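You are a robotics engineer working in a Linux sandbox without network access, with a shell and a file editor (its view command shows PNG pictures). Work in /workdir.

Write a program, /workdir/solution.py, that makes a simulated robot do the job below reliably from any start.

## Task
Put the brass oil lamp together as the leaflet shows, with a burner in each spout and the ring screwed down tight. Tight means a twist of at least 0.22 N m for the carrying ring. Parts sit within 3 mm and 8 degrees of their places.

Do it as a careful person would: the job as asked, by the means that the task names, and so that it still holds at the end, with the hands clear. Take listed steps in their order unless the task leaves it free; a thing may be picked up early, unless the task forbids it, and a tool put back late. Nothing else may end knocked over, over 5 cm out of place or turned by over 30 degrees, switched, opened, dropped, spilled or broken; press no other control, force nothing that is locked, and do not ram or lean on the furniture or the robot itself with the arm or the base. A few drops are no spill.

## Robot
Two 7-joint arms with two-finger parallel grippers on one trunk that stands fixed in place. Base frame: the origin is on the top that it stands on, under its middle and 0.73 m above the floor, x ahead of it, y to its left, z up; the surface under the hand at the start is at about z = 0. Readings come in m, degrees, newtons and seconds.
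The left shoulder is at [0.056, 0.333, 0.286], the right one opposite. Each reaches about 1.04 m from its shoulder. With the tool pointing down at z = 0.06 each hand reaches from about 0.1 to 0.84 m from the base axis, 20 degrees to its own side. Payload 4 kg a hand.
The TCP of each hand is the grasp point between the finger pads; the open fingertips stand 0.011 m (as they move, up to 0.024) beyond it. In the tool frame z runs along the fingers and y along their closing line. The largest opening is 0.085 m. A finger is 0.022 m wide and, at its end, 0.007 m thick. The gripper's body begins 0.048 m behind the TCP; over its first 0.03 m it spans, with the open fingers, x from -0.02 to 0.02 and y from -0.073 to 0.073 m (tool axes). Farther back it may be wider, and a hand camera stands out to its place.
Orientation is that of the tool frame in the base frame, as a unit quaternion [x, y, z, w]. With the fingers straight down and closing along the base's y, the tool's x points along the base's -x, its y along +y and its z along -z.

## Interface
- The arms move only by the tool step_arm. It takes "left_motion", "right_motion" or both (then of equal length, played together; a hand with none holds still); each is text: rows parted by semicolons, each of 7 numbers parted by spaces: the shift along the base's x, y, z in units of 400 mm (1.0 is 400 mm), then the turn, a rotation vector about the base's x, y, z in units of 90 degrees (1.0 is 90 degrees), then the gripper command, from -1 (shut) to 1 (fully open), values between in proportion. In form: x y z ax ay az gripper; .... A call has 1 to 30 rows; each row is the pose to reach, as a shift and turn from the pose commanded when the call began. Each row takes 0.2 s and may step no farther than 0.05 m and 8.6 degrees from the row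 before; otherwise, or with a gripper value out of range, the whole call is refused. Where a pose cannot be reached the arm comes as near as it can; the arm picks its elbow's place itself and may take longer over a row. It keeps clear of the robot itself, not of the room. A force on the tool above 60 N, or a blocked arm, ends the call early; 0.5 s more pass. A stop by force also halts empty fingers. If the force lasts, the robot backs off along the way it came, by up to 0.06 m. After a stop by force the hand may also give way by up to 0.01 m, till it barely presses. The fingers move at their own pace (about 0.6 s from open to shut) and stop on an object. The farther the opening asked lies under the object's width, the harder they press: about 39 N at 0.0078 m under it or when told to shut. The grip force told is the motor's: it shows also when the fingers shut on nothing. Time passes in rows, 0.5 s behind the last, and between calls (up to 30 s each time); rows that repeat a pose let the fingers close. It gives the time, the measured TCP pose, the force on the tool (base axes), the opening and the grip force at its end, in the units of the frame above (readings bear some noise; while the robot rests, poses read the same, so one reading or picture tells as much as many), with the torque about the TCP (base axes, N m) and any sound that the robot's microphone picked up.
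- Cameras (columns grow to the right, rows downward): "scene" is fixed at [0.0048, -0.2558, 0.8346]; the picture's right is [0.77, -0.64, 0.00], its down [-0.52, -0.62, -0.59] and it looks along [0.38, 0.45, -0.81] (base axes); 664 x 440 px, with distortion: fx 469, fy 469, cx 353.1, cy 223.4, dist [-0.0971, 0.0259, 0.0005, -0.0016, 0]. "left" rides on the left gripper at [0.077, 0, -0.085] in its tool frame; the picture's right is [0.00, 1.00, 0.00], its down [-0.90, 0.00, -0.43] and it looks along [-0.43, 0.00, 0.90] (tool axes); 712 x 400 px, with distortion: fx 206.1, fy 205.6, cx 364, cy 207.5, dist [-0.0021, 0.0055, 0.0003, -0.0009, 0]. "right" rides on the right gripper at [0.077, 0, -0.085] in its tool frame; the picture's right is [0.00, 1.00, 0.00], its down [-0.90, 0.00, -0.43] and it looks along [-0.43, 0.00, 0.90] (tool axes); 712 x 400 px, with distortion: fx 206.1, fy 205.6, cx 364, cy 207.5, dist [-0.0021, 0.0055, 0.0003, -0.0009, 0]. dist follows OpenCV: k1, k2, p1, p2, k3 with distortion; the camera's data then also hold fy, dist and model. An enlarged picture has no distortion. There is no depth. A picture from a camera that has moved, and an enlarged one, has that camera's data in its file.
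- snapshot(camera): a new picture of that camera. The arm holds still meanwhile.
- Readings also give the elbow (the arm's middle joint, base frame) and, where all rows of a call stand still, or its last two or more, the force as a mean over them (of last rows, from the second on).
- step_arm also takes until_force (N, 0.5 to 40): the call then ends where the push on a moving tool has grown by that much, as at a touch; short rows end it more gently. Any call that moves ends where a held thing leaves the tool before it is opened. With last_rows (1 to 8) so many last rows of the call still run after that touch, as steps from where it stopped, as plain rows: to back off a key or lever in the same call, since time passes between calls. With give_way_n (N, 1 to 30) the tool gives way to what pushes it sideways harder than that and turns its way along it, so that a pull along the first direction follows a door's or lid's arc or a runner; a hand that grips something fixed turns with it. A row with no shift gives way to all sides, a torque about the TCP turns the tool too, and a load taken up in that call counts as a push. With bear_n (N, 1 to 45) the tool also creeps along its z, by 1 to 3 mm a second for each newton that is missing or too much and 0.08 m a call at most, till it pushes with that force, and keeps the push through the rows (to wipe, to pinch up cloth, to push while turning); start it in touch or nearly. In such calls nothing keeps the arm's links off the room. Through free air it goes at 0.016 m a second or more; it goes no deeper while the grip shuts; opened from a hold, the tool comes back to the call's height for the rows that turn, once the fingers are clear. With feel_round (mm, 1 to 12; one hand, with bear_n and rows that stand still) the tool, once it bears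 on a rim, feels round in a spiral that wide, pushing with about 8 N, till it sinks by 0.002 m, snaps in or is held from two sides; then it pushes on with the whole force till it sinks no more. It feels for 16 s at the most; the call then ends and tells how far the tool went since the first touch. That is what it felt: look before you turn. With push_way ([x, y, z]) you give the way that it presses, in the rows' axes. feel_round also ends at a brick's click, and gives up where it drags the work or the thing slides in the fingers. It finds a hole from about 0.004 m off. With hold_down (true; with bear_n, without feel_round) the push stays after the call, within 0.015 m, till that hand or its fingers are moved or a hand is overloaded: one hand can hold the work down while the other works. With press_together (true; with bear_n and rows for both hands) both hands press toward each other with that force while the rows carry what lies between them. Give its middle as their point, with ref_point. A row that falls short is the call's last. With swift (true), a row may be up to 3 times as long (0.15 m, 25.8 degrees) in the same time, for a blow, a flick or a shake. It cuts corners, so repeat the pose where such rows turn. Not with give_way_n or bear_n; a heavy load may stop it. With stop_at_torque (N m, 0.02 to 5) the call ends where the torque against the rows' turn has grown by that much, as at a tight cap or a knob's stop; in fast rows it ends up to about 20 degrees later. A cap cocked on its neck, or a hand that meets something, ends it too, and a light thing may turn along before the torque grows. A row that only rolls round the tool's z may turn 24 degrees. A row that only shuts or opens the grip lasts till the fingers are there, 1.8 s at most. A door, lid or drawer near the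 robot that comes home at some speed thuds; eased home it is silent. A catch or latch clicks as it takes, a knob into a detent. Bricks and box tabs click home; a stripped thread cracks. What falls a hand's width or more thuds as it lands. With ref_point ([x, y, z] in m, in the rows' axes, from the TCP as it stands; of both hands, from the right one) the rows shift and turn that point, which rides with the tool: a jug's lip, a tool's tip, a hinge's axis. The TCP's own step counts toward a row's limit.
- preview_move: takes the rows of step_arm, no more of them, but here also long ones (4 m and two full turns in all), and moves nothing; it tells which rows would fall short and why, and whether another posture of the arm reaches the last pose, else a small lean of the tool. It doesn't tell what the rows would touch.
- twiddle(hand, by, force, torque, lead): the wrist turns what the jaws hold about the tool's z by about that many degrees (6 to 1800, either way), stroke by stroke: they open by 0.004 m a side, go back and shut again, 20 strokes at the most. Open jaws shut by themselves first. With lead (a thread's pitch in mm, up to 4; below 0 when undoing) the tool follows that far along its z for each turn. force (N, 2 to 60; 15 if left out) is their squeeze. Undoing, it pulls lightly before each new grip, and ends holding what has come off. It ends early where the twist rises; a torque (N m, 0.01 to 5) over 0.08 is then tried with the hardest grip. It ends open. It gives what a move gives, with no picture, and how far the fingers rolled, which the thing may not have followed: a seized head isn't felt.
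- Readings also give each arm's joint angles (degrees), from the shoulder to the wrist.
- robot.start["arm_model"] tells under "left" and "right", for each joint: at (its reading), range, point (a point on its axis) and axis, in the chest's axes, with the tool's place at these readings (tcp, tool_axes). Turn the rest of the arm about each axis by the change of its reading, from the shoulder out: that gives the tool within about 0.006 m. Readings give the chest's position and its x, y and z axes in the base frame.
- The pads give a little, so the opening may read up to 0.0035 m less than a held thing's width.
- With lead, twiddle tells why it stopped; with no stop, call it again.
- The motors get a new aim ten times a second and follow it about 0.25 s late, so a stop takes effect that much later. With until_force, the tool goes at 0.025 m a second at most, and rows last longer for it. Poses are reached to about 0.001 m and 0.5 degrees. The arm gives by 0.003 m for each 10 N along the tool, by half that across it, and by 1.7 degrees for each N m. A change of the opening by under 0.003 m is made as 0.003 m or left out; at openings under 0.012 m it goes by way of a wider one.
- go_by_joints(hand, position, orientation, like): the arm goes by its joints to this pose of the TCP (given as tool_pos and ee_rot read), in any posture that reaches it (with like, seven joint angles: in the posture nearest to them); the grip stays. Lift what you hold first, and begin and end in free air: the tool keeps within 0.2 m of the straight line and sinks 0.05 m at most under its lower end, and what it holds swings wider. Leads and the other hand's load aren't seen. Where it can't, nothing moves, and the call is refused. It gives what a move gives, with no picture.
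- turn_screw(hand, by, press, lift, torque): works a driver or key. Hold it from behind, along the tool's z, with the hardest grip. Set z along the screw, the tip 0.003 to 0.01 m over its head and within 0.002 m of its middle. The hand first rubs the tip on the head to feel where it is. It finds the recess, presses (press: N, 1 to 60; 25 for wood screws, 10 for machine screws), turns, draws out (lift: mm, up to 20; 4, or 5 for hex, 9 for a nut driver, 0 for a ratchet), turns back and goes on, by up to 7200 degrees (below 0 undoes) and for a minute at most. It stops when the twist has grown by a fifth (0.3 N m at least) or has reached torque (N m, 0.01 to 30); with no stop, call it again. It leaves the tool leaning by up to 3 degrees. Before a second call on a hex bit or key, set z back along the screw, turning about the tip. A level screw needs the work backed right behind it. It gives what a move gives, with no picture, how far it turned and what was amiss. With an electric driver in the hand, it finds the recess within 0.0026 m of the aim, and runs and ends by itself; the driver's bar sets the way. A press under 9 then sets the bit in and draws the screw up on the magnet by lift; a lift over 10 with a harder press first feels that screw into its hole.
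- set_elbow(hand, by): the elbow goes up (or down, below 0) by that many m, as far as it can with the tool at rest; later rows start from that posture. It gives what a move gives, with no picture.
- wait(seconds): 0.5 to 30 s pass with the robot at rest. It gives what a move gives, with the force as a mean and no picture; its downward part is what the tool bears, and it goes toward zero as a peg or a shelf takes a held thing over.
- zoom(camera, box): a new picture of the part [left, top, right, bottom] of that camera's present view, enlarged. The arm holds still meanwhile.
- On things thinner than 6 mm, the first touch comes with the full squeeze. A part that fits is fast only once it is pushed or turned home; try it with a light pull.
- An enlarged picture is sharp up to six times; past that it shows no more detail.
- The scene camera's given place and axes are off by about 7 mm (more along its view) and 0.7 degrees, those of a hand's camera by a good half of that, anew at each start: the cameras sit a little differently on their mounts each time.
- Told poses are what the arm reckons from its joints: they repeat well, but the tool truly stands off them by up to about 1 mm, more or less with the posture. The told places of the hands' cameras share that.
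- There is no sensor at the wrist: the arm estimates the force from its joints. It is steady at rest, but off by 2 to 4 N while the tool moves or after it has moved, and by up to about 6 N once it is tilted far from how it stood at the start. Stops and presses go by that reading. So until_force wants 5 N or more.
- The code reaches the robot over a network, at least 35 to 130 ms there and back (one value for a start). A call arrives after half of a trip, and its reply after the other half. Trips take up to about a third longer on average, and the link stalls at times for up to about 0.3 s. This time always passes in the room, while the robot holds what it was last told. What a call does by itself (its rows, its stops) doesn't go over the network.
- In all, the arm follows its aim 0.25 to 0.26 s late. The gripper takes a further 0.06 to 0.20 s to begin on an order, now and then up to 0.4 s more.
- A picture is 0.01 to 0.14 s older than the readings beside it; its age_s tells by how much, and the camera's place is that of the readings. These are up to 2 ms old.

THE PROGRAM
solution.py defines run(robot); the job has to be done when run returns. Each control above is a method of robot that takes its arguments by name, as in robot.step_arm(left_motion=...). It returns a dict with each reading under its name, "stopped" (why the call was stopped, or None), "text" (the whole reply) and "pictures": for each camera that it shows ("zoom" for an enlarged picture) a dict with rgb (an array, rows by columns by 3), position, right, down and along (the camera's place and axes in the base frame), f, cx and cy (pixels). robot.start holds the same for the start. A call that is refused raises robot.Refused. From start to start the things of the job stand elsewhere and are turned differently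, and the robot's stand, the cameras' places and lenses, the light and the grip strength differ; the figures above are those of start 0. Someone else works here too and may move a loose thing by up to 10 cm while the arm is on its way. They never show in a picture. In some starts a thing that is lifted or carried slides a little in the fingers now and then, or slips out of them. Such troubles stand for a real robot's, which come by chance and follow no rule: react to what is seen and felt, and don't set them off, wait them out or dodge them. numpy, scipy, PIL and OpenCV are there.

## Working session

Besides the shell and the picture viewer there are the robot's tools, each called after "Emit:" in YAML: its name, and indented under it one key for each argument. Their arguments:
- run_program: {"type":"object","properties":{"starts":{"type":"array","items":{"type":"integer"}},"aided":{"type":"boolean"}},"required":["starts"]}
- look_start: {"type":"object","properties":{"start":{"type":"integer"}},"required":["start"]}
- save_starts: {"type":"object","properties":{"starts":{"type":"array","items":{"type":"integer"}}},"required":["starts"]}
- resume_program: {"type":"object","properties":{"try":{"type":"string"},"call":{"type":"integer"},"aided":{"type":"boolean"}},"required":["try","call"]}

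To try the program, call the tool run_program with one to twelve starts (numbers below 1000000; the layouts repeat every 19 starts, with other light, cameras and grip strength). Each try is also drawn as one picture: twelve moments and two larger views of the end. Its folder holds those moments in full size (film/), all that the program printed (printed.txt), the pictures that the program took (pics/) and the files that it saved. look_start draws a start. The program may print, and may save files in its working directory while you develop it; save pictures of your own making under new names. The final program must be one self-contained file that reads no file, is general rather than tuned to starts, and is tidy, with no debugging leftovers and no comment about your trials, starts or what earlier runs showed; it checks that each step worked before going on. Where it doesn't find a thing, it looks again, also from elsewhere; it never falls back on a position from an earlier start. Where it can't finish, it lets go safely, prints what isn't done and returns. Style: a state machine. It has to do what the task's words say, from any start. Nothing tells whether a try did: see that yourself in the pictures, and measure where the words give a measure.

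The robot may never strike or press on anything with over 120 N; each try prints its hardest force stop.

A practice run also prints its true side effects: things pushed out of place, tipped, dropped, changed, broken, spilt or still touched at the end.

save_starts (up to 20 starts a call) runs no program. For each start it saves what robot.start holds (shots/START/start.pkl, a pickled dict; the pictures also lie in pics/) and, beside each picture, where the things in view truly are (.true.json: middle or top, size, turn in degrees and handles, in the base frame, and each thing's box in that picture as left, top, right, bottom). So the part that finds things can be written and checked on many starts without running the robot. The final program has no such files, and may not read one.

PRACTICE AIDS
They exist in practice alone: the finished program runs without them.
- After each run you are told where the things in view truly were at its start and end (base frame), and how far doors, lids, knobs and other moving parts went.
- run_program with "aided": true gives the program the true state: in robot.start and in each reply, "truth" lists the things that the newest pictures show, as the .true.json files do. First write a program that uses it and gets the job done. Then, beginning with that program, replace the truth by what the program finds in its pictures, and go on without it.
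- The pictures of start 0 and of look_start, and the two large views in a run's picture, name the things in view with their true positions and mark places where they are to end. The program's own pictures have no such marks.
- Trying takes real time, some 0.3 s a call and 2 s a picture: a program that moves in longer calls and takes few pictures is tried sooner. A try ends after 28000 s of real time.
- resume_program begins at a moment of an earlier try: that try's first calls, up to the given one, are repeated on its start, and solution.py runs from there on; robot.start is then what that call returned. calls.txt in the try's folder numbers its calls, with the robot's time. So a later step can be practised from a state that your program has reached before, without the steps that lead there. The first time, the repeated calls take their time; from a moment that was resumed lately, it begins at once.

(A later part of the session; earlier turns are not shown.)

```bash
cd /workdir && cat src/m4_arms.py
```

```text
# ---------------------------------------------------------------- the robot's reach and shape

UPPER_ARM, FOREARM, WRIST = 0.4208, 0.3143, 0.3095
SHOULDERS = {"left": np.array([0.06, 0.333, 0.286]), "right": np.array([0.06, -0.333, 0.286])}
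JOINT_SIGNS = {"left": np.array([-1, 1, 1, 1, 1, 1, 1]), "right": np.array([1, 1, -1, 1, -1, 1, -1])}
JOINT_LIMITS = np.array([175, 126, 175, 145, 175, 117, 175])
SWIVELS = np.arange(-50, 51, 10) + 0.01
FLANGE = np.diag([-1.0, -1.0, 1.0])
LENS = pose((0.077, 0, -0.085), [[0, -0.9018, -0.4321], [1, 0, 0], [0, -0.4321, 0.9018]])
PICTURE_SIZE, PICTURE_CENTRE, PICTURE_FOCUS = np.array([712, 400]), np.array([364, 207]), 206
WIDEST = 0.085
HIGH = 0.42
SETTLE = 3
LONG_STEP, CARRY_STEP, ROW_TURN = 0.047, 0.028, 8.2
FELL_SHORT = "out of reach"


class Trouble(Exception):
    """A step did not work out; the job has to look again and try anew."""


class NoRoute(Trouble):
    """There is no free way to a pose."""


class Dropped(Trouble):
    """The hand has lost what it held."""


def pointing(heading, lean=0.0, roll=0.0):
    """Tool that points down, leaning towards the heading; with no roll its camera trails behind."""
    return turn("z", heading) @ turn("y", 180 - lean) @ turn("z", roll)


def linkage(hand, joints):
    """For each row of joint angles: the tool's pose, the joints' places, and how the tool moves with each joint."""
    angles = (np.radians(joints) * JOINT_SIGNS[hand]).T[..., None]
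    x, y, z = np.broadcast_to(np.eye(3)[:, None], (3, len(joints), 3))
    place, hinges, places = np.broadcast_to(SHOULDERS[hand], x.shape), [], []
    for k, (cos, sin) in enumerate(zip(np.cos(angles), np.sin(angles))):
        hinges.append((y if k % 2 else z) * JOINT_SIGNS[hand][k])
        places.append(place)
        if k % 2:
            z, x = cos * z + sin * x, cos * x - sin * z
            place = place + (UPPER_ARM, FOREARM, WRIST)[k // 2] * z
        else:
            x, y = cos * x + sin * y, cos * y - sin * x
    tools, hinges, places = np.tile(np.eye(4), (len(joints), 1, 1)), np.stack(hinges, 1), np.stack(places, 1)
    tools[:, :3] = np.stack([-x, -y, z, place], -1)
    return tools, places, np.concatenate([np.cross(hinges, place[:, None] - places), hinges], -1)


def track(hand, joints, paths):
    """Joint angles along each path, which the arm follows by the least motion of its joints; nan where it falls short."""
    joints, trail = np.broadcast_to(joints, (len(paths), 7)), []
    for aims in np.swapaxes(paths, 0, 1):
        for _ in range(2):
            tools, _, slopes = linkage(hand, joints)
            miss = np.c_[(aims - tools)[:, :3, 3], np.cross(tools[:, :3, :3], aims[:, :3, :3], axis=1).sum(2) / 2]
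            step = slopes @ np.linalg.solve(np.swapaxes(slopes, 1, 2) @ slopes + 1e-4 * np.eye(6), miss[..., None])
            joints = np.clip(joints + np.degrees(step[..., 0]), -JOINT_LIMITS, JOINT_LIMITS)
        trail.append(np.where(np.abs(miss).max(1, keepdims=True) < 0.02, joints, np.nan))
    return np.stack(trail, 1)


def spare_travel(joints):
    return np.minimum((JOINT_LIMITS - np.abs(joints)).min(-1), joints[..., 3] - 12)


def awkwardness(joints):
    """Cost of a posture: the elbow off to one side, the shoulder twisted, a joint near its end, the wrist straight."""
    aside, spare = np.sin(np.radians(joints[..., 1:3])).prod(-1), spare_travel(joints)
    strain = ((aside / 0.55) ** 2 + 3 * ramp(np.abs(joints[..., [0, 2]]).max(-1), 75, 150)
              + 4 * ramp(spare, 25, 5) ** 2 + ramp(np.abs(joints[..., 5]), 25, 0))
    return np.where(spare > 4, strain, np.inf)


def ball_joint(axes, flip):
    return (np.arctan2(axes[..., 1, 2] * flip, axes[..., 0, 2] * flip), np.arccos(np.clip(axes[..., 2, 2], -1, 1)) * flip,
            np.arctan2(axes[..., 2, 1] * flip, -axes[..., 2, 0] * flip))


def postures(hand, tools):
    """Joint angles for each tool pose, over elbow swivels and both wrist flips, and how awkward each is."""
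    span = (tools[:, :3, 3] - WRIST * tools[:, :3, 2] - SHOULDERS[hand])[:, None]
    length = np.linalg.norm(span, axis=-1, keepdims=True)
    way = span / length
    raised = unit(UP - way[..., 2:] * way)
    ahead = np.clip((UPPER_ARM ** 2 - FOREARM ** 2 + length ** 2) / (2 * length), 0, UPPER_ARM - 1e-6)
    swivel = np.radians(SWIVELS)[:, None]
    elbow = ahead * way + np.sqrt(UPPER_ARM ** 2 - ahead ** 2) * (np.cos(swivel) * raised + np.sin(swivel) * np.cross(way, raised))
    hinge = unit(np.cross(elbow, span))
    upper, lower = (np.stack([np.cross(hinge, z), hinge, z], -1) for z in (unit(elbow), unit(span - elbow)))
    shoulder = ball_joint(upper, np.where(upper[..., 2, 0] <= 0, 1, -1))
    bend = np.arccos(np.clip((upper[..., 2] * lower[..., 2]).sum(-1), -1, 1))
    wrist = np.swapaxes(lower, -1, -2) @ tools[:, None, :3, :3] @ FLANGE
    joints = np.concatenate([np.stack([*shoulder, bend, *ball_joint(wrist, flip)], -1) for flip in (1, -1)], 1)
    joints = np.degrees(joints) * JOINT_SIGNS[hand]
    return joints, awkwardness(joints) + np.tile(SWIVELS / 100, 2) ** 2


def strain_along(hand, tools):
    """Awkwardness of holding one kind of posture through the poses along the last axis of tools."""
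    joints, strain = postures(hand, tools.reshape(-1, 4, 4))
    joints, strain = joints.reshape(*tools.shape[:-2], -1, 7), strain.reshape(*tools.shape[:-2], -1)
    wraps = (np.abs(np.diff(joints[..., 4:], axis=-3)) > 120).any(-1).any(-2)
    return np.where(wraps, np.inf, strain.max(-2))


def filled(x, y, z, radius):
    """Balls (middle and radius) that fill a box."""
    lines = [np.linspace(low + radius, high - radius, int(np.ceil((high - low) / radius / 1.8 - 0.12)))
             if high - low > 2 * radius else [(low + high) / 2] for low, high in (x, y, z)]
    return np.stack(np.meshgrid(*lines, radius), -1).reshape(-1, 4)


def strung(start, end, half, radius):
    """Balls that fill a link of the gripper between two points (y, z), half wide along x."""
    count = int(np.linalg.norm(np.subtract(end, start)) / radius / 1.2) + 2
    return np.concatenate([filled((-half, half), (y, y), (z, z), radius) for y, z in np.linspace(start, end, count)])


def fingertip(width):
    """How far the fingers reach beyond the TCP at this opening."""
    return np.sqrt(0.057 ** 2 - (width / 2 - 0.0052) ** 2) - 0.0321


@cache
def gripper_balls(width):
    half, tip = width / 2 / MM, fingertip(width) / MM
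    pivot, knuckle = np.array([half + 8, tip - 44]), np.array([57 + half / 8, -64 - half * 0.56])
    finger = np.concatenate([
        filled((-11, 11), (half, half + 6.5), (tip - 37, tip), 3.25),
        [(x, half + y, tip - 1, 1) for x in (-10, -5, 0, 5, 10) for y in (1, 5.5)],
        filled((-11, 11), (half + 6.5, half + 13.5), (tip - 39, tip - 7), 3.5),
        strung((13, -76), pivot, 20, 7), strung(pivot, pivot + (17, -5), 14, 7), strung(pivot + (17, -5), knuckle, 14, 8)])
    body = [filled((-20, 20), (-24, 24), (-80, -48), 8), filled((-30, 30), (-50, 50), (-104, -74), 13),
            filled((-56, -30), (-17, 17), (-122, -82), 12), filled((68, 98), (-15, 15), (-116, -84), 12),
            filled((30, 80), (-13, 13), (-134, -102), 13), filled((25, 80), (-47, 47), (-180, -136), 17),
            filled((0, 0), (0, 0), (-200, -80), 41), filled((0, 0), (0, 0), (-365, -130), 52)]
    return np.concatenate([finger, finger * (1, -1, 1, 1), *body]) * MM


def balls_of(body):
    """The body's surface as balls of no size, in the frame that its pose is given in."""
    return np.insert(carry(body.pose, body.model.sparse), 3, 0, axis=1)


def clearance(tools, balls, bodies, far=0.03):
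    """For each tool pose, how far the balls stay from the table and the bodies (up to far)."""
    points = balls[:, :3] @ np.swapaxes(tools[:, :3, :3], 1, 2) + tools[:, None, :3, 3]
    radii = np.broadcast_to(balls[:, 3], points.shape[:2])
    gaps = np.minimum(points[..., 2] - radii, far)
    box = np.array([points.min((0, 1)), points.max((0, 1))]) + np.array([[-1], [1]]) * (far + balls[:, 3].max())
    for body in bodies:
        if np.linalg.norm(body.middle - body.middle.clip(*box)) > body.model.radius:
            continue
        near = np.nonzero(np.square(points - body.middle).sum(-1) < np.square(body.model.radius + far + radii))
        if len(near[0]):
            gaps[near] = np.minimum(gaps[near], body.distance(points[near]) - radii[near])
    return gaps.min(1)


def between(start, goal, count):
    """So many poses on the straight way to the goal, without the start."""
    shares = np.linspace(0, 1, count + 1)[1:, None]
    whole = Rotation.from_matrix(goal[:3, :3] @ start[:3, :3].T).as_rotvec()
    tools = np.tile(start, (count, 1, 1))
    tools[:, :3, :3] = Rotation.from_rotvec(shares * whole).as_matrix() @ start[:3, :3]
    tools[:, :3, 3] += shares * (goal - start)[:3, 3]
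    return tools


def line(start, goal, step):
    """The same, at most a step or a row's turn apart."""
    length, angle = apart(start, goal)
    return between(start, goal, int(max(length / step, angle / ROW_TURN)) + 1)


def through(corners, stretch, spacing):
    """The stretches (line or between) from each corner to the next."""
    return np.concatenate([stretch(a, b, spacing) for a, b in zip(corners, corners[1:])])


def paced(tools, step):
    """Picks from closely spaced poses as few as the limits for one row allow."""
    rows, last = [], tools[0]
    for before, tool in zip(tools, tools[1:]):
        length, angle = apart(last, tool)
        if length > step or angle > ROW_TURN:
            rows.append(before)
            last = before
    return rows + [tools[-1]]


def righted(tool, level):
    """The pose raised to that level, leaning less and less."""
    upright = Rotation.from_matrix(least_turn(tool[:3, 2], -UP)).as_rotvec()
    return np.array([pose((*tool[:2, 3], level), Rotation.from_rotvec(share * upright).as_matrix() @ tool[:3, :3])
                     for share in np.linspace(0, 1, 5)])


def lifted(hand, tool, level):
    """The pose raised to that level; it leans less where the arm would strain otherwise."""
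    tools = righted(tool, level)
    strain = strain_along(hand, np.stack(np.broadcast_arrays(tools, tool), 1)).min(1)
    return tools[np.argmin(np.minimum(strain, 30) + np.arange(5) / 2)]


def crossings(hand, first, last, count=100):
    """Ways between two poses, straight or bowed outwards: rolling either way round, or as the wrist's joints turn."""
    leans = [Rotation.from_matrix(least_turn(-UP, end[:3, 2])) for end in (first, last)]
    yaws = [yaw_of(lean.inv().as_matrix() @ end[:3, :3]) for lean, end in zip(leans, (first, last))]
    leaning, roll = np.linspace(leans[0].as_rotvec(), leans[1].as_rotvec(), count), (yaws[1] - yaws[0]) % 360
    midway = np.sin(np.linspace(0, np.pi, count))[:, None]
    turnings = [Rotation.from_rotvec(leaning * (1 - droop * midway)).as_matrix()
                @ (turns("z", yaws[0] + np.linspace(0, by, count)) @ pointing(180))[:, :3, :3]
                for by in (roll, roll - 360) for droop in (0, 0.8)]
    leaving, arriving = postures(hand, np.array([first, last]))[0][:, len(SWIVELS) // 2::len(SWIVELS)]
    turnings += [linkage(hand, np.linspace(a, b, count))[0][:, :3, :3] for a in leaving for b in arriving]
    ways = np.tile(np.eye(4), (2, len(turnings), count, 1, 1))
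    ways[..., :3, :3], ways[..., :3, 3] = turnings, np.linspace(first[:3, 3], last[:3, 3], count)
    ways[1, ..., :3, 3] += midway * (0.1, 0, 0)
    return ways.reshape(-1, count, 4, 4)


@dataclass
class Route:
    """Rows up and across, rows down to the goal, and how awkward the arm's posture is from there on."""
    across: list
    down: list
    strain: float


class Router:
    """Plans one arm's way, with what it holds, past everything that is known."""

    def __init__(self, arm):
        self.hand, self.joints, self.start = arm.hand, arm.reading("joint angles"), arm.tool
        self.balls, self.bodies, self.things = arm.balls(), arm.obstacles(), arm.cell.things()
        self.shunned = arm.cell.round_the_lamp()
        self.step = CARRY_STEP if arm.held else LONG_STEP

    def least_gap(self, end):
        return clearance(end[None], self.balls, self.bodies, 6 * MM)[0] - 1.5 * MM

    def is_free(self, corners):
        """Whether the way through the corners comes no nearer to anything than it begins."""
        return clearance(through(corners, line, 8 * MM), self.balls, self.bodies).min() > self.least_gap(corners[0])

    def way_up(self, end):
        """The nearest pose at, behind or beside the end from which the way up is free; None if there is none."""
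        ways = [-end[:3, 2], *turns("z", range(0, 360, 45))[:, :3, 0]]
        vias = [end] + [shifted(end, way * length) for length in (0.02, 0.045, 0.08) for way in ways]
        return next((via for via in vias if self.is_free([end, via, pose((*via[:2, 3], max(via[2, 3], HIGH)), via[:3, :3])])), None)

    def judge(self, joints, paths, working):
        """For each path: the joints' travel, the strain on the way and over its last poses, and the joint angles."""
        trails = track(self.hand, joints, paths)
        steps = np.abs(np.diff(trails, axis=1)).max(2)
        risks = 6 * ramp(steps.max(1), 10, 30) + 9 * ramp(spare_travel(trails[:, 20:]).min(1), 10, 0)
        strains = np.where(np.isnan(risks), np.inf, risks + awkwardness(trails[:, -working:]).max(1))
        return np.nansum(steps, axis=1) / 150, strains, trails

    def keeps_clear(self, across, trail, least):
        """Whether the tool on its way across, and the forearm all the way, keep their distance."""
        away = np.linalg.norm(across[:, None, :3, 3] - across[[0, -1], :3, 3], axis=2).min(1)
        joints = linkage(self.hand, trail[20::4])[1]
        forearm = np.insert(np.linspace(joints[:, 3], joints[:, 5], 7).reshape(-1, 3), 3, 0.05, axis=1)
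        return (clearance(np.eye(4)[None], forearm, self.things)[0] > 0
                and (clearance(across, self.balls, self.bodies) > np.minimum(least + 0.3 * away, 0.025)).all()
                and clearance(across, self.balls, self.shunned).min() > -0.01)

    def by_rows(self, goal, via, onward):
        """The best route that comes down to the goal by way of via, as low as is safe; None if there is none."""
        out = self.way_up(self.start)
        shut_in, out = out is None, self.start if out is None else out
        lowest = max(out[2, 3], via[2, 3])
        legs = [([self.start] * 3, [goal] * 3)] + [
            ([self.start, out, lifted(self.hand, out, level)], [lifted(self.hand, via, level), via, goal])
            for level in np.arange(lowest, max(lowest, HIGH) + 0.03, 0.04)]
        options = [(up, across, down) for up, down in legs
                   if clearance(np.array([up[-1], down[0]]), self.balls, self.shunned).min() > 0
                   for across in crossings(self.hand, up[-1], down[0])]
        if not options:
            return None
        work = through([goal, goal, *onward], between, 4)
        paths = np.array([np.concatenate([through(up, between, 10), across, through(down, between, 10), work])
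                          for up, across, down in options])
        efforts, strains, trails = self.judge(self.joints, paths, len(work))
        costs = efforts + strains + 8 * paths[:, 70, 2, 3] + 3 * np.linalg.norm(np.diff(paths[..., :3, 3], axis=1), axis=2).sum(1)
        least = min(self.least_gap(self.start), self.least_gap(goal))
        for k in np.argsort(costs)[:np.isfinite(costs).sum()]:
            up, across, down = options[k]
            if self.keeps_clear(across[::3], trails[k], least) and (shut_in or self.is_free(up)) and self.is_free(down[::-1]):
                self.expected = trails[k, -len(work)]
                rows = paced(np.concatenate([up[1:2], line(up[1], up[2], 8 * MM), across]), self.step)
                aside = [] if up[1] is self.start else [*line(self.start, out, 0.02), out]
                return Route(aside + rows, self.descent(*down), strains[k])
        return None

    def ascent(self, level):
        """Rows up to that level: round whatever hangs over the hand, and turning or drawing in where the arm has to."""
        via = self.way_up(self.start)
        via = self.start if via is None else via
        inward = unit((SHOULDERS[self.hand] + (0.33, 0, 0) - via[:3, 3]) * (1, 1, 0))
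        tops = [pose(top[:3, 3] + inward * drawn) @ turn("z", yaw) @ pose(axes=top[:3, :3])
                for top in righted(via, level)[::2] for yaw in (0, -45, 45, -90, 90) for drawn in (0, 0.08, 0.16)]
        legs = [[self.start, via, shifted(via, UP * share * (level - via[2, 3])), top] for share in (0.01, 0.5) for top in tops]
        efforts, strains, _ = self.judge(self.joints, np.array([through(leg, between, 12) for leg in legs]), 1)
        costs = 3 * efforts + np.minimum(strains, 1000)
        leg = next((legs[k] for k in np.argsort(costs) if self.is_free(legs[k][1:])), legs[0])
        return [*line(self.start, via, 0.02), *paced([via, *through(leg[1:], line, 8 * MM)], self.step)]

    def descent(self, top, via, goal):
        rows = list(line(top, via, min(self.step, 0.04))) if top[2, 3] > via[2, 3] + 5 * MM else []
        return rows if via is goal else [*rows, via, *line(via, goal, 0.02)]

    def from_above(self, goal, via, onward):
        """A pose high above the goal, the posture there that leads down best, and the strain that this leads to."""
        top, work = lifted(self.hand, via, max(via[2, 3], HIGH)), through([goal, goal, *onward], between, 4)
        (joints,), (strains,) = postures(self.hand, top[None])
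        path = np.concatenate([through([top, via, goal], between, 20), work])
        efforts, ends, _ = self.judge(joints, np.broadcast_to(path, (len(joints), *path.shape)), len(work))
        costs = efforts + ends + 0.3 * strains + np.abs(joints - self.joints).max(1) / 300
        return top, joints[costs.argmin()], ends[costs.argmin()]


class Hand:
    """The gripper and what it holds, as they block the view of the hand's own camera."""

    def __init__(self, tool, width):
        balls = gripper_balls(width)
        balls = balls[balls[:, 2] > -0.07]
        self.middles, self.radii = carry(tool, balls[:, :3]), balls[:, 3] + 1.3 * MM

    def hides(self, points, eye):
        sight, middles = points - eye, self.middles - eye
        length = np.linalg.norm(sight, axis=1, keepdims=True)
        along = sight / length @ middles.T
        return ((np.square(middles).sum(1) - along ** 2 < self.radii ** 2) & (along < length + self.radii)).any(1)


class Arm:
    """One arm with its gripper and camera."""

    def __init__(self, cell, hand):
        self.cell, self.hand = cell, hand
        self.side = 1 if hand == "left" else -1
        self.opening = WIDEST
        self.held, self.held_width = None, 0.0
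        self.mount, self.cast, self.calibrated = np.eye(4), None, False
        self.bias = np.zeros(3)
        self.setbacks = []

    def reading(self, name):
        return np.array(self.cell.readings[f"{self.hand}_{name}"])

    @property
    def tool(self):
        return pose(self.reading("tool_pos") + self.bias, Rotation.from_quat(self.reading("ee_rot")).as_matrix())

    @property
    def width(self):
        return float(self.reading("width"))

    @property
    def load(self):
        """The held part where it is now."""
        return Body(self.held.model, self.tool @ self.held.pose)

    def balls(self):
        own = gripper_balls(self.width)
        return own if self.held is None else np.concatenate([own, balls_of(self.held)])

    def limbs(self):
        tool = self.tool
        joints = [SHOULDERS[self.hand], self.reading("elbow"), carry(tool, -WRIST * UP), tool[:3, 3]]
        return [Body(LIMB, pose(a, least_turn(UP, b - a))) for a, b in zip(joints, joints[1:])]

    def obstacles(self):
        return self.cell.obstacles() + [limb for arm in self.cell.arms.values() if arm is not self for limb in arm.limbs()]

    def reluctance(self, tools):
        """Cost of working at these poses: with the idle arm, far across the table, or where it went wrong before."""
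        places = tools[..., :3, 3]
        span = np.linalg.norm((places - SHOULDERS[self.hand])[..., :2], axis=-1)
        costs = 0.75 * (self is not self.cell.active) + 8 * ramp(-self.side * places[..., 1], 0.1, 0.35) + 20 * ramp(span, 0.58, 0.68)
        for tool in self.setbacks:
            alike = (tools * tool)[..., :3, :3].sum((-1, -2))
            costs = costs + 6 * ramp(alike, 1.5, 2.7) * ramp(np.linalg.norm(places - tool[:3, 3], axis=-1), 0.06, 0.03)
        return costs

    def follow(self, tools, **guards):
        """Plays the poses as rows; tells why they ended early, if they did."""
        grip, tools = 2 * self.opening / WIDEST - 1, through([self.tool, *tools], line, LONG_STEP + MM)
        for first in range(0, len(tools), 30):
            start, part = self.tool, tools[first:first + 30]
            rows = [[*(tool - start)[:3, 3] / 0.4,
                     *Rotation.from_matrix(tool[:3, :3] @ start[:3, :3].T).as_rotvec(degrees=True) / 90, grip]
                    for tool in part]
            text = "; ".join(" ".join(f"{value:.5f}" for value in row) for row in rows)
            stopped = self.cell.call("step_arm", **{f"{self.hand}_motion": text}, **guards)["stopped"]
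            if stopped: log("   stopped:", "touch" if "as much as was asked" in stopped else stopped, self.tool[:3, 3] * 1e3, self.reading("contact_force"), self.width)
            if self.held is not None and ("left the tool" in (stopped or "") or self.width < 0.5 * self.held_width - 2 * MM):
                self.held = None
                raise Dropped(f"a part slipped out of the {self.hand} hand")
            length, angle = apart(self.tool, part[-1])
            if stopped or angle > 3 or (length > 4 * MM and "bear_n" not in guards):
                return stopped or FELL_SHORT
        return None

    def slide(self, goal, step=0.02, **guards):
        return self.follow(line(self.tool, goal, step), **guards)

    def move(self, goal, step=0.02):
        """Goes straight through free air and comes to rest."""
        stopped = self.follow([*line(self.tool, goal, step), *[goal] * SETTLE])
        if stopped:
            raise Trouble(f"the {self.hand} arm did not arrive: {stopped}")

    def home_in(self, goal):
        """Like move, and again while that leaves it off to one side."""
        for _ in range(3):
            self.move(goal, 0.01)
            if np.linalg.norm((self.tool - goal)[:2, 3]) < 0.3 * MM:
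                break

    def back_out(self, distance):
        start = self.tool
        self.follow([start @ pose((0, 0, -distance * share)) for share in (0.05, 0.13, 0.27, 0.47, 0.7, 0.9, 1, 1, 1, 1)])

    @property
    def wrist(self):
        """The last joint's angle about the tool's z."""
        return self.reading("joint angles")[6] * JOINT_SIGNS[self.hand][6]

    def set_opening(self, opening):
        self.opening = float(np.clip(opening, 0, WIDEST))
        self.follow([self.tool] * 2)

    def rise(self, level=HIGH):
        if self.tool[2, 3] < level - 0.01:
            self.follow(Router(self).ascent(level))

    def jump(self, goal, like):
        """Goes by the joints, high above everything, into the given posture."""
        self.rise()
        log("  jump", self.hand, self.reading("joint angles"), like)
        if self.tool[2, 3] > HIGH - 0.05:
            with logged(self.cell.robot.Refused):
                self.cell.call("go_by_joints", hand=self.hand, position=goal[:3, 3].tolist(), like=like.tolist(),
                               orientation=Rotation.from_matrix(goal[:3, :3]).as_quat().tolist())

    def route_to(self, goal, onward, afresh):
        """Plans the way.  Where rows alone lead to a bad posture, or with afresh, the arm takes a better one first."""
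        router = Router(self)
        via = router.way_up(goal)
        if via is None:
            raise NoRoute(f"no free way down for the {self.hand} arm")
        route = None if afresh else router.by_rows(goal, via, onward)
        excess = (route.strain if route else np.inf) - (5 if self.held else 0.8 if len(onward) else 2)
        if excess > 0:
            top, like, strain = router.from_above(goal, via, onward)
            if strain < excess and router.is_free([goal, via, top]):
                self.jump(top, like)
                router = Router(self)
                route = router.by_rows(goal, via, onward)
        if route is None:
            raise NoRoute(f"no free route for the {self.hand} arm")
        self.expected = router.expected
        return route

    def travel(self, goal, onward=()):
        """Goes to the goal, in a posture that suits the poses that come after it, and looks before it goes down."""
        for afresh in (False, True):
            route = self.route_to(goal, onward, afresh)
            stopped = self.follow(route.across + ([] if route.down else [goal] * SETTLE))
            if route.down and not stopped:
                self.cell.check_surroundings(self, goal)
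                stopped = self.follow(route.down + [goal] * SETTLE)
            log("  travel", self.hand, len(route.across), len(route.down), "%.1f" % route.strain, self.reading("joint angles").round(), "miss %.0f" % np.abs(self.expected - self.reading("joint angles")).max(), stopped)
            if stopped != FELL_SHORT:
                break
        if stopped:
            raise Trouble(f"the {self.hand} arm did not arrive: {stopped}")

    def travel_to_any(self, goals, costs):
        """Goes to the cheapest and easiest of these poses that is free."""
        joints, strain = postures(self.hand, goals)
        costs = costs + (strain + np.abs(joints - self.reading("joint angles"))[..., 3:].sum(-1) / 80).min(1)
        balls, obstacles = self.balls(), self.obstacles()
        for k in np.argsort(costs)[:np.isfinite(costs).sum()]:
            if clearance(goals[k][None], balls, obstacles)[0] > 0.02:
                with suppress(NoRoute):
                    return self.travel(goals[k])
        raise NoRoute(f"no free pose for the {self.hand} arm")

    def _zoom(self, box):
        return self.cell.call("zoom", camera=self.hand, box=[int(side) for side in box])["pictures"]["zoom"]

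    def _view(self, picture, doubt):
        record(self, picture)
        self.cast = self.cast or table_hue(picture["rgb"])
        view = View(picture, self.mount, self.cast, doubt)
        view.tool, view.blockers = self.tool, [Hand(self.tool, self.width)] + ([self.load] if self.held else [])
        return view

    def learn_bias(self, views):
        """Finds the constant by which the tool's readings differ from where its camera says it is."""
        slopes = np.concatenate([np.c_[np.eye(3), view.tool[:3, :3]] for view in views])
        misses = np.concatenate([(view.told - view.tool @ LENS)[:3, 3] for view in views])
        self.bias = self.bias + np.linalg.lstsq(slopes, misses, rcond=0.05)[0][:3]

    def share_seen(self, tool, points):
        """How many of the points the camera would see with the tool at that pose."""
        camera = tool @ LENS
        local = carry(inverse(camera), points)
        seen = (np.abs(local[:, :2]) * PICTURE_FOCUS < local[:, 2:] * 0.4 * PICTURE_SIZE).all(1)
        for blocker in (Hand(tool, self.width), Body(self.held.model, tool @ self.held.pose), *self.cell.lamp()):
            if seen.any():
                seen[seen] = ~blocker.hides(points[seen], camera[:3, 3])
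        return seen.mean()

    def look(self, point, radius, doubt=0.2 * MM):
        """Enlarged picture of what lies within the radius of the point."""
        local = carry(inverse(self.tool @ LENS @ self.mount), point)
        depth = max(local[2], 0.02)
        half = np.clip(PICTURE_FOCUS * radius * np.linalg.norm(local) / depth ** 2, 30, 198) * np.array([1.78, 1])
        middle = np.clip(PICTURE_CENTRE + PICTURE_FOCUS * local[:2] / depth, half, PICTURE_SIZE - half)
        return self._view(self._zoom([*middle - half, *middle + half]), doubt)

    def glance(self):
        """The camera's whole picture."""
        return self._view(self._zoom([0, 0, *PICTURE_SIZE]), 2 * MM)

    def panorama(self):
        """What the camera sees ahead of the fingers, enlarged nearly three times."""
        tiles = [self._zoom((left, top, left + 242, top + 136)) for left in (125, 361) for top in (0, 130)]
        whole = dict(tiles[0], rgb=np.zeros((776, 1400, 3), np.uint8))
        for tile in tiles:
            ratio = whole["f"] / tile["f"]
            warp = np.array([[ratio, 0, whole["cx"] - ratio * tile["cx"]], [0, ratio, whole["cy"] - ratio * tile["cy"]]])
            cv2.warpAffine(tile["rgb"], warp, (1400, 776), whole["rgb"], cv2.INTER_LINEAR, cv2.BORDER_TRANSPARENT)
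        return self._view(whole, 1.2 * MM)

    def look_anew(self, body, earlier=()):
        """Close view of the body, from another direction than the earlier views."""
        distance = 0.16 + 1.3 * body.model.radius
        sights = unit(np.array([(side, -0.3, 1) for side in (-0.42, 0, 0.42)]))
        goals = np.array([pose(body.middle) @ pointing(heading, lean, roll) @ pose(-carry(LENS, sight * distance))
                          for heading in range(0, 360, 30) for lean, roll in ((0, 0), (25, 0), (25, 180), (45, 0))
                          for sight in sights])
        eyes, points = (goals @ LENS)[:, :3, 3], carry(body.pose, body.model.sparse)
        hidden = [np.any([other.hides(eyes, point) for other in self.cell.obstacles(body)], axis=0)
                  for point in points[::1 + len(points) // 12]]
        alike = sum(ramp(unit(eyes - body.middle) @ unit(view.eye - body.middle), 0.75, 0.99) for view in earlier)
        self.travel_to_any(goals, 2 * ramp(-goals[:, 2, 2], 0.9, 0.7) + 7 * alike + 15 * np.mean(hidden, axis=0))
        return self.look(body.middle, body.model.radius + 0.012, 0.4 * MM)
```

```bash
cd /workdir && cat src/m3_vision.py
```

```text
# ---------------------------------------------------------------- pictures

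def ramp(values, low, high):
    return np.clip((values - low) / (high - low), 0, 1)


def hues(rgb):
    """Red against green, and green against blue, as logarithms."""
    r, g, b = np.moveaxis(np.log(cv2.GaussianBlur(rgb.astype(np.float32), (0, 0), 0.8) + 6), -1, 0)
    return r - g, g - b


def table_hue(rgb):
    """The table is the greenest thing in sight: its hue tells the camera's colour cast."""
    red, yellow = hues(rgb)
    green = red < np.percentile(red, 12) + 0.04
    return float(np.median(red[green])), float(np.median(yellow[green]))


def stuff_masks(rgb, cast):
    """How much each pixel looks like brass, wood and paper, 0 to 1."""
    red, yellow = (hue - table for hue, table in zip(hues(rgb), cast))
    gold = yellow - 0.55 * red
    glint = np.maximum(ramp(rgb[..., 0], 225, 248) * ramp(yellow, 0.0, 0.08) * ramp(red, 0.05, 0.1),
                       ramp(rgb[..., :2].min(-1), 238, 250))
    return dict(brass=np.maximum(ramp(gold, 0.2, 0.42) * ramp(red, 0.02, 0.1), glint),
                wood=ramp(red, 0.25, 0.35), paper=ramp(gold, -0.04, -0.1))


class View:
    """An enlarged picture with the pose of its camera.  doubt: how far that pose may be off, against other views."""

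    def __init__(self, picture, mount, cast, doubt=0.2 * MM):
        self.rgb = picture["rgb"].astype(np.float32)
        self.masks = stuff_masks(self.rgb, cast)
        self.f, self.centre = picture["f"], np.array([picture["cx"], picture["cy"]])
        self.size = np.array(self.rgb.shape[1::-1])
        axes = np.array([picture[k] for k in ("right", "down", "along")]).T
        self.told = pose(picture["position"], Rotation.from_matrix(axes).as_matrix())
        self.doubt = doubt
        self.tool, self.blockers = None, []
        self.remount(mount)

    def remount(self, mount):
        self.mount, self.camera = mount, self.told @ mount

    @property
    def eye(self):
        return self.camera[:3, 3]

    def project(self, points):
        local = (points - self.eye) @ self.camera[:3, :3]
        return self.centre + self.f * local[..., :2] / np.maximum(local[..., 2:], 1e-3)

    def rays(self, pixels):
        flat = (np.asarray(pixels, float) - self.centre) / self.f
        return np.insert(flat, 2, 1, axis=-1) @ self.camera[:3, :3].T

    def shows(self, pixels, border=0):
        return ((pixels >= border) & (pixels <= self.size - 1 - border)).all(-1)

    def scale(self, point):
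        """Pixels per m at that point."""
        return self.f / max((point - self.eye) @ self.camera[:3, 2], 1e-3)


def visible_edges(view, body, others=(), creases=True, spacing=4.0):
    """The body's edges as the view shows them: points, pixels, outward normals, is-outline."""
    points, tangents, first, second = np.moveaxis(body.model.edges, 1, 0)
    eye = carry(inverse(body.pose), view.eye)
    sight = eye - points
    front1, front2 = np.einsum("ij,ij->i", first, sight) > 0, np.einsum("ij,ij->i", second, sight) > 0
    outline = front1 != front2
    sharp = front1 & front2 & (np.einsum("ij,ij->i", first, second) < 0.3) & creases
    keep = np.flatnonzero(outline | sharp)
    world = carry(body.pose, points[keep])
    pixels = view.project(world)
    inside = view.shows(pixels, 3)
    keep, world, pixels = keep[inside], world[inside], pixels[inside]
    if len(keep):
        free = ~body.model.hides(points[keep], eye)
        keep, world, pixels = keep[free], world[free], pixels[free]
        few = thinned(pixels, spacing)
        for other in [*others, *view.blockers]:
            few = few[~other.hides(world[few], view.eye)]
        keep, world, pixels = keep[few], world[few], pixels[few]
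    axes = body.pose[:3, :3].T
    along = view.project(world + tangents[keep] @ axes * 1e-4) - pixels
    normals = unit(along[:, ::-1] * [1, -1])
    outward = view.project(world + (first[keep] + second[keep]) @ axes * 1e-4) - pixels
    normals *= np.where(np.einsum("ij,ij->i", normals, outward) < 0, -1, 1)[:, None]
    return world, pixels, normals, outline[keep], keep


@dataclass
class Matches:
    """For each edge point: how its pixel moves with the body, and the edges that the picture offers."""
    slopes: np.ndarray
    offsets: np.ndarray
    scores: np.ndarray
    outline: np.ndarray
    scale: float


def match_edges(view, body, reach, others=()):
    """Searches along the normals of the predicted edges, reach m to either side."""
    scale = view.scale(body.middle)
    creases = reach * scale < 12 or reach < 1.5 * MM
    world, pixels, normals, outline, keep = visible_edges(view, body, others, creases)
    if len(world) < 4:
        return Matches(np.zeros((0, 6)), np.zeros((0, 4)), np.zeros((0, 4)), np.zeros(0, bool), scale)
    span = int(np.clip(reach * scale, 3, 90)) + 4
    steps = np.arange(-span, span + 0.25, 0.5)
    lines = pixels[:, None] + steps[:, None] * normals[:, None]
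    aside = (normals[:, ::-1] * [1, -1])[:, None]

    def sample(image):
        return np.mean([cv2.remap(image, (lines + k * aside).astype(np.float32), None, cv2.INTER_LINEAR,
                                  borderMode=cv2.BORDER_REPLICATE) for k in (-1.2, 0, 1.2)], axis=0)

    colour, stuff = sample(view.rgb), sample(view.masks[body.model.stuff])
    change = np.linalg.norm(ndimage.gaussian_filter1d(colour, 1.6, axis=1, order=1), axis=2)
    level = ndimage.uniform_filter1d(colour.mean(2), 9, axis=1) + 30
    peak = np.zeros(change.shape, bool)
    peak[:, 8:-8] = ((change >= np.roll(change, 1, 1)) & (change > np.roll(change, -1, 1)))[:, 8:-8]
    stuff = ndimage.uniform_filter1d(stuff, 5, axis=1)
    inner, outer = np.roll(stuff, 5, 1), np.roll(stuff, -5, 1)
    kind = 0.25 * np.maximum(inner, outer) * creases + outline[:, None] * np.maximum(inner - outer, 0)
    score = ramp(change / level, 0.004, 0.03) * kind * peak * view.shows(lines, 2)
    best = np.argsort(-score, axis=1)[:, :4]
    before, at, after = (np.take_along_axis(change, np.clip(best + k, 0, len(steps) - 1), 1) for k in (-1, 0, 1))
    offsets = steps[best] + 0.25 * (after - before) / np.maximum(2 * at - before - after, 1e-6)
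    local = (world - view.eye) @ view.camera[:3, :3]
    pull = np.c_[normals, -np.einsum("ij,ij->i", normals, local[:, :2]) / local[:, 2]] * view.f / local[:, 2:]
    pull = pull @ view.camera[:3, :3].T @ body.pose[:3, :3]
    slopes = np.c_[pull, np.cross(carry(inverse(body.pose), world), pull)]
    out = Matches(slopes, offsets, np.take_along_axis(score, best, 1), outline, scale)
    out.keep = keep
    return out


def solve_matches(matches, slopes, reach, stiffness, pull):
    """Step that brings the predicted edges onto the pictured ones, against a spring."""
    offsets, scores = (np.concatenate([getattr(m, k) for m in matches]) for k in ("offsets", "scores"))
    scale = np.concatenate([np.full(len(m.scores), m.scale) for m in matches])
    slopes = np.concatenate(slopes)
    step = np.zeros(len(pull))
    for width in np.geomspace(reach, reach / 4, 7):
        width = np.maximum(width * scale, 1.0)[:, None]
        misses = offsets - (slopes @ step)[:, None]
        likely = scores * np.exp(-0.5 * (misses / width) ** 2)
        weights = likely * likely.max(1, keepdims=True) / (likely.sum(1, keepdims=True) + 1e-6) / (4 + width ** 2)
        information = (slopes * weights.sum(1)[:, None]).T @ slopes + stiffness
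        step = np.linalg.solve(information, slopes.T @ (weights * offsets).sum(1) + pull)
    return step


def agreement(matches):
    """Share of the predicted outline that has a pictured edge right on it."""
    hits = [((np.abs(m.offsets) < max(1.5, 0.3 * MM * m.scale)) & (m.scores > 0.05)).any(1)[m.outline] for m in matches]
    hits = np.concatenate(hits)
    return hits.mean() if len(hits) >= 12 else 0.0


def leeway(shifts, turns):
    """How far a fit may stray: along three axes (mm) and about them (degrees)."""
    return np.r_[np.multiply(shifts, np.ones(3)) * MM, np.radians(turns) * np.ones(3)]


LOOSE, FIXED = leeway(15, 20), leeway(0.001, 0.0001)
ON_TABLE = leeway((20, 20, 1), (0.01, 0.01, 10))
FIRM, SLIPPED = leeway((0.6, 0.8, 0.6), (0.4, 1.0, 0.4)), leeway((0.7, 0.8, 4), (1, 8, 1))
LOST, FAIR, SURE = 0.45, 0.6, 0.82
SWELL = 0.2 * MM


def fit_pose(views, body, reach, slack=None, others=(), frame=None, sway=None):
    """Moves the body onto its edges in the views, straying by about slack in the frame.  Also gives the agreement.

    Each view may show the body a little aside, a little larger or smaller, and with swollen edges.
    With sway, the views come from one camera, whose mount may be off by about so much and is corrected too.
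    """
    slack = (ON_TABLE if body.model.stands else LOOSE) if slack is None else slack
    frame = pose(body.middle) if frame is None else frame
    ways = [np.c_[view.camera[:3, :2], (body.middle - view.eye) / body.model.radius] for view in views]
    doubts = np.ravel([(view.doubt, view.doubt, SWELL, SWELL) for view in views])
    stiffness = np.diag(np.r_[slack, FIXED if sway is None else sway, doubts] ** -2.0)
    home, change, offsets = inverse(frame) @ body.pose, np.eye(4), np.zeros((len(views), 4))

    def matched(reach):
        return [match_edges(view, Body(body.model, shifted(frame @ change @ home, way @ offset[:3])), reach, others)
                for view, way, offset in zip(views, ways, offsets)]

    for now in np.geomspace(reach, 0.5 * MM, 3 + int(np.log2(reach / MM + 1) * 1.5)):
        matches, slopes, back = matched(now), [], inverse(frame @ change @ home)
        for k, (view, match) in enumerate(zip(views, matches)):
            own = np.zeros((len(match.slopes), len(views), 4))
            own[:, k] = np.c_[match.slopes[:, :3] @ back[:3, :3] @ ways[k], match.outline * match.scale]
            slopes.append(np.c_[match.slopes @ adjoint(back @ frame), -match.slopes @ adjoint(back @ view.camera),
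                                own.reshape(-1, offsets.size)])
        strayed = np.r_[step_of(change), step_of(views[0].mount) * (sway is not None), offsets.ravel()]
        step = solve_matches(matches, slopes, now, stiffness, -stiffness @ strayed)
        change, offsets = twist(step[:6]) @ change, offsets + step[12:].reshape(-1, 4) * (1, 1, 1, 0)
        for view in views if sway is not None else ():
            view.remount(view.mount @ twist(step[6:12]))
    return Body(body.model, frame @ change @ home), agreement(matched(0.5 * MM))


def best_fit(views, guesses, reach, slack=None, others=(), frame=None, enough=SURE):
    """Tries the guesses in turn until one fits well."""
    fits = []
    for guess in guesses:
        fits.append(fit_pose(views, guess, reach, slack, others, frame))
        if fits[-1][1] > enough:
            break
    return max(fits, key=lambda fit: fit[1])


def fit_load(view, load, pinch, rng):
    """Fits a held part, which may have slid down or swung about the pinch, whose y is the closing line."""
    seen, agrees = fit_pose([view], load, 2 * MM, FIRM, frame=pinch)
    if agrees > 0.88:
        return seen, agrees
    frame = pinch @ turn("y", np.degrees(np.arctan2(-pinch[2, 0], -pinch[2, 2])))
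    slips = [pose((rng.normal() * MM, 0, spread * rng.uniform(-3, 16) * MM)) @ turn("y", spread * rng.normal() * 18)
             for spread in np.linspace(0.3, 1, 40)]
    slid, better = best_fit([view], [Body(load.model, frame @ slip @ inverse(frame) @ load.pose) for slip in slips],
                            3 * MM, SLIPPED, frame=frame, enough=0.9)
    before, after = (carry(body.pose, load.model.sparse) for body in (seen, slid))
    shown = np.linalg.norm(np.cross(after - before, unit(before - view.eye)), axis=1).max()
    log("   slip?", "%.2f %.2f shown %.1f" % (agrees, better, shown * 1e3))
    if shown < 1.5 * MM:
        return seen, max(agrees, better)
    return (slid, better) if better > max(agrees + 0.35 * (1 - agrees), FAIR) else (seen, agrees)


def brass_share(views, body, others, slack=0.0):
    """How much of the body shows as brass, where it has nothing before it and no other brass behind; nan if unseen."""
    points = carry(body.pose, body.model.sparse)
    points, hits = points[::1 + len(points) // 150], []
    for view in views:
        shown = view.shows(view.project(points), 4)
        for other in [*others, *view.blockers]:
            beyond = 2 if other in others and other.model.stuff == "brass" else 1
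            shown[shown] = ~other.hides(view.eye + beyond * (points[shown] - view.eye), view.eye)
        columns, rows = view.project(points[shown]).round().astype(int).T
        size = 5 + 2 * int(slack * view.scale(body.middle))
        hits += list(cv2.dilate(view.masks["brass"], np.ones((size, size), np.uint8))[rows, columns] > 0.4)
    return np.mean(hits) if len(hits) > 0.3 * len(points) else np.nan


# ---------------------------------------------------------------- finding things

TABLE_AREA = np.array([[0.02, -0.62], [0.78, 0.62]])


def silhouette(view, bodies):
    mask = np.zeros(view.size[::-1], np.uint8)
    for body in bodies:
        for piece in (piece for solid in body.model.solids for piece in solid.pieces()):
            pixels = view.project(carry(body.pose, piece)).clip(-2e4, 2e4)
            cv2.fillConvexPoly(mask, cv2.convexHull(np.round(pixels).astype(np.int32)), 1)
    return mask


class Evidence:
    """For each view, how far every pixel lies from stuff that the known bodies do not account for."""

    def __init__(self, views, stuff, known):
        self.views, self.gaps = views, []
        for view in views:
            carried = [blocker for blocker in view.blockers if isinstance(blocker, Body)]
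            covered = cv2.dilate(silhouette(view, [*known, *carried]), np.ones((7, 7), np.uint8)) > 0
            seen = view.masks[stuff] > 0.4
            gaps = cv2.distanceTransform((~seen | covered).astype(np.uint8), cv2.DIST_L2, 3) * view.eye[2] / view.f
            gaps[covered & seen] = gaps[[0, -1]] = gaps[:, [0, -1]] = -1
            self.gaps.append(np.minimum(gaps, 1).astype(np.float32))

    def at(self, points, tolerance):
        """How well the views bear out stuff at these points, 0 to 1.  It takes two views to be sure."""
        total = count = 0
        for view, gaps in zip(self.views, self.gaps):
            pixels = (view.project(points) + 0.5).clip(0, view.size - 1).astype(np.int32)
            gap = gaps[pixels[..., 1], pixels[..., 0]]
            total, count = total + (gap >= 0) / (1 + np.square(gap / tolerance)), count + (gap >= 0)
        return (total + 0.3 * np.maximum(2 - count, 0)) / np.maximum(count, 2)

    def seeds(self, model, count, area, rng):
        """Random resting poses that put some point of the model where the stuff is seen: axes and places."""
        tilts = rng.uniform(0, 180, count) * (rng.random(count) < (0 if model.stands else 0.8))
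        spins = rng.uniform(0, 360, (2, count))
        axes = Rotation.from_euler("ZYZ", np.c_[spins[0], tilts, spins[1]], degrees=True).as_matrix()
        points = rng.permutation(model.sparse)[:64] @ np.swapaxes(axes, 1, 2)
        anchors = points[np.arange(count), rng.integers(64, size=count)]
        lifts = 0 if model.stands else rng.choice([0, 0.008, 0.016], count) - points[..., 2].min(1)
        heights, spots = anchors[:, 2] + lifts, np.full((count, 3), -1.0)
        for k, (view, gaps) in enumerate(zip(self.views, self.gaps)):
            rays = view.rays(np.argwhere(gaps == 0)[:, ::-1])
            rays = rays[within(view.eye - view.eye[2] * rays / rays[:, 2:], area + [[-0.05], [0.05]])]
            if len(rays):
                own = slice(k, None, len(self.views))
                rays = rng.choice(rays, len(spots[own]))
                spots[own] = view.eye + rays * ((heights[own] - view.eye[2]) / rays[:, 2])[:, None]
        good = within(spots - anchors, area) & (self.at(spots, 4 * MM) > 0.7)
        return axes[good], (spots - anchors)[good]


def within(points, area):
    return ((points[..., :2] > area[0]) & (points[..., :2] < area[1])).all(-1)


def varied_best(scores, kinds, penalty):
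    """Order of falling score, where each further one of a kind counts for less."""
    order = np.argsort(-scores)
    kinds = np.unique(kinds[order], axis=0, return_inverse=True)[1].ravel()
    by_kind = np.argsort(kinds, kind="stable")
    ranks = np.empty(len(order))
    ranks[by_kind] = np.arange(len(order)) - np.searchsorted(kinds[by_kind], kinds[by_kind])
    return order[np.argsort(penalty * np.log1p(ranks) - scores[order])]


def likely_poses(evidence, model, area, rng):
    """Poses that lie best within the evidence, by random search."""
    axes, places = evidence.seeds(model, 30000, area, rng)
    if not len(axes):
        return []
    samples = rng.permutation(model.sparse)[:100]
    free = np.array([1, 1, 0, 0, 0, 1]) if model.stands else np.ones(6)

    def scored(axes, places, count, tolerance):
        points = samples[:count] @ np.swapaxes(axes, -1, -2) + places[..., None, :]
        scores = evidence.at(points, tolerance).mean(-1)
        if model.beside is not None:
            scores -= 0.5 * evidence.at(model.beside @ np.swapaxes(axes, -1, -2) + places[..., None, :], 2 * MM).mean(-1)
        return scores + 20 * np.minimum(points[..., 2].min(-1) + 3 * MM, 0)

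    scores = scored(axes, places, 24, 0.15 * model.radius)
    for keep, spread in zip(np.geomspace(500, 50, 12).astype(int), np.geomspace(0.15, 0.03, 12)):
        kinds = np.c_[(places + axes @ model.middle)[:, :2] / 0.05, axes[:, :, 2] * 1.2].round()
        order = varied_best(scores, kinds, 0.04)[:keep]
        axes, places = axes[order], places[order]
        steps = rng.normal(size=(len(axes), 10, 6)) * free * spread * np.repeat([0.7 * model.radius, 1.3], 3)
        steps[:, 0] = 0
        turned = Rotation.from_rotvec(steps[..., 3:].reshape(-1, 3)).as_matrix().reshape(-1, 10, 3, 3) @ axes[:, None]
        moved = places[:, None] + steps[..., :3] + (axes[:, None] - turned) @ model.middle
        scores = scored(turned, moved, 40 if keep > 150 else 100, max(spread * model.radius, 1.5 * MM))
        best = np.arange(len(axes)), scores.argmax(1)
        axes, places, scores = turned[best], moved[best], scores[best]
    return [Body(model, pose(places[k], axes[k])) for k in np.argsort(-scores)]


def misfit(body, other):
    """How far, at most, the one body's surface lies from the other's."""
    return other.distance(carry(body.pose, body.model.sparse)).max()


def around(body, reach):
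    return body.middle[:2] + [[-reach], [reach]]


def best_match(model, evidence, known, rng, area):
    fits, tried = [(None, 0)], []
    for guess in likely_poses(evidence, model, area, rng):
        if len(fits) > 10 or fits[-1][1] > SURE:
            break
        if all(misfit(guess, other) > 0.12 * model.radius for other in tried):
            body, agrees = fit_pose(evidence.views, guess, 0.02 * model.radius ** 0.5, others=known)
            cover = evidence.at(carry(body.pose, model.sparse), 2 * MM).mean()
            if DEBUG: print('   ', model.name, body.middle * 1e3, '%.0f' % tilt_of(body.pose), '%.2f %.2f' % (agrees, cover))
            tried += [guess, body]
            fits.append((body, agrees * ramp(cover, 0.3, 0.45)))
    return max(fits, key=lambda fit: fit[1])


def find(model, views, known, rng, area=TABLE_AREA):
    """The best match for one more thing of this model in the views, or None."""
    evidence = Evidence(views, model.stuff, known)
    fits = [best_match(model, evidence, known, rng, area)]
    if 0 < fits[0][1] < SURE:
        fits.append(best_match(model, evidence, known, rng, around(fits[0][0], 0.5 * model.radius + 0.015)))
    body, agrees = max(fits, key=lambda fit: fit[1])
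    return body if agrees > 0.5 else None


DEBUG = False
```

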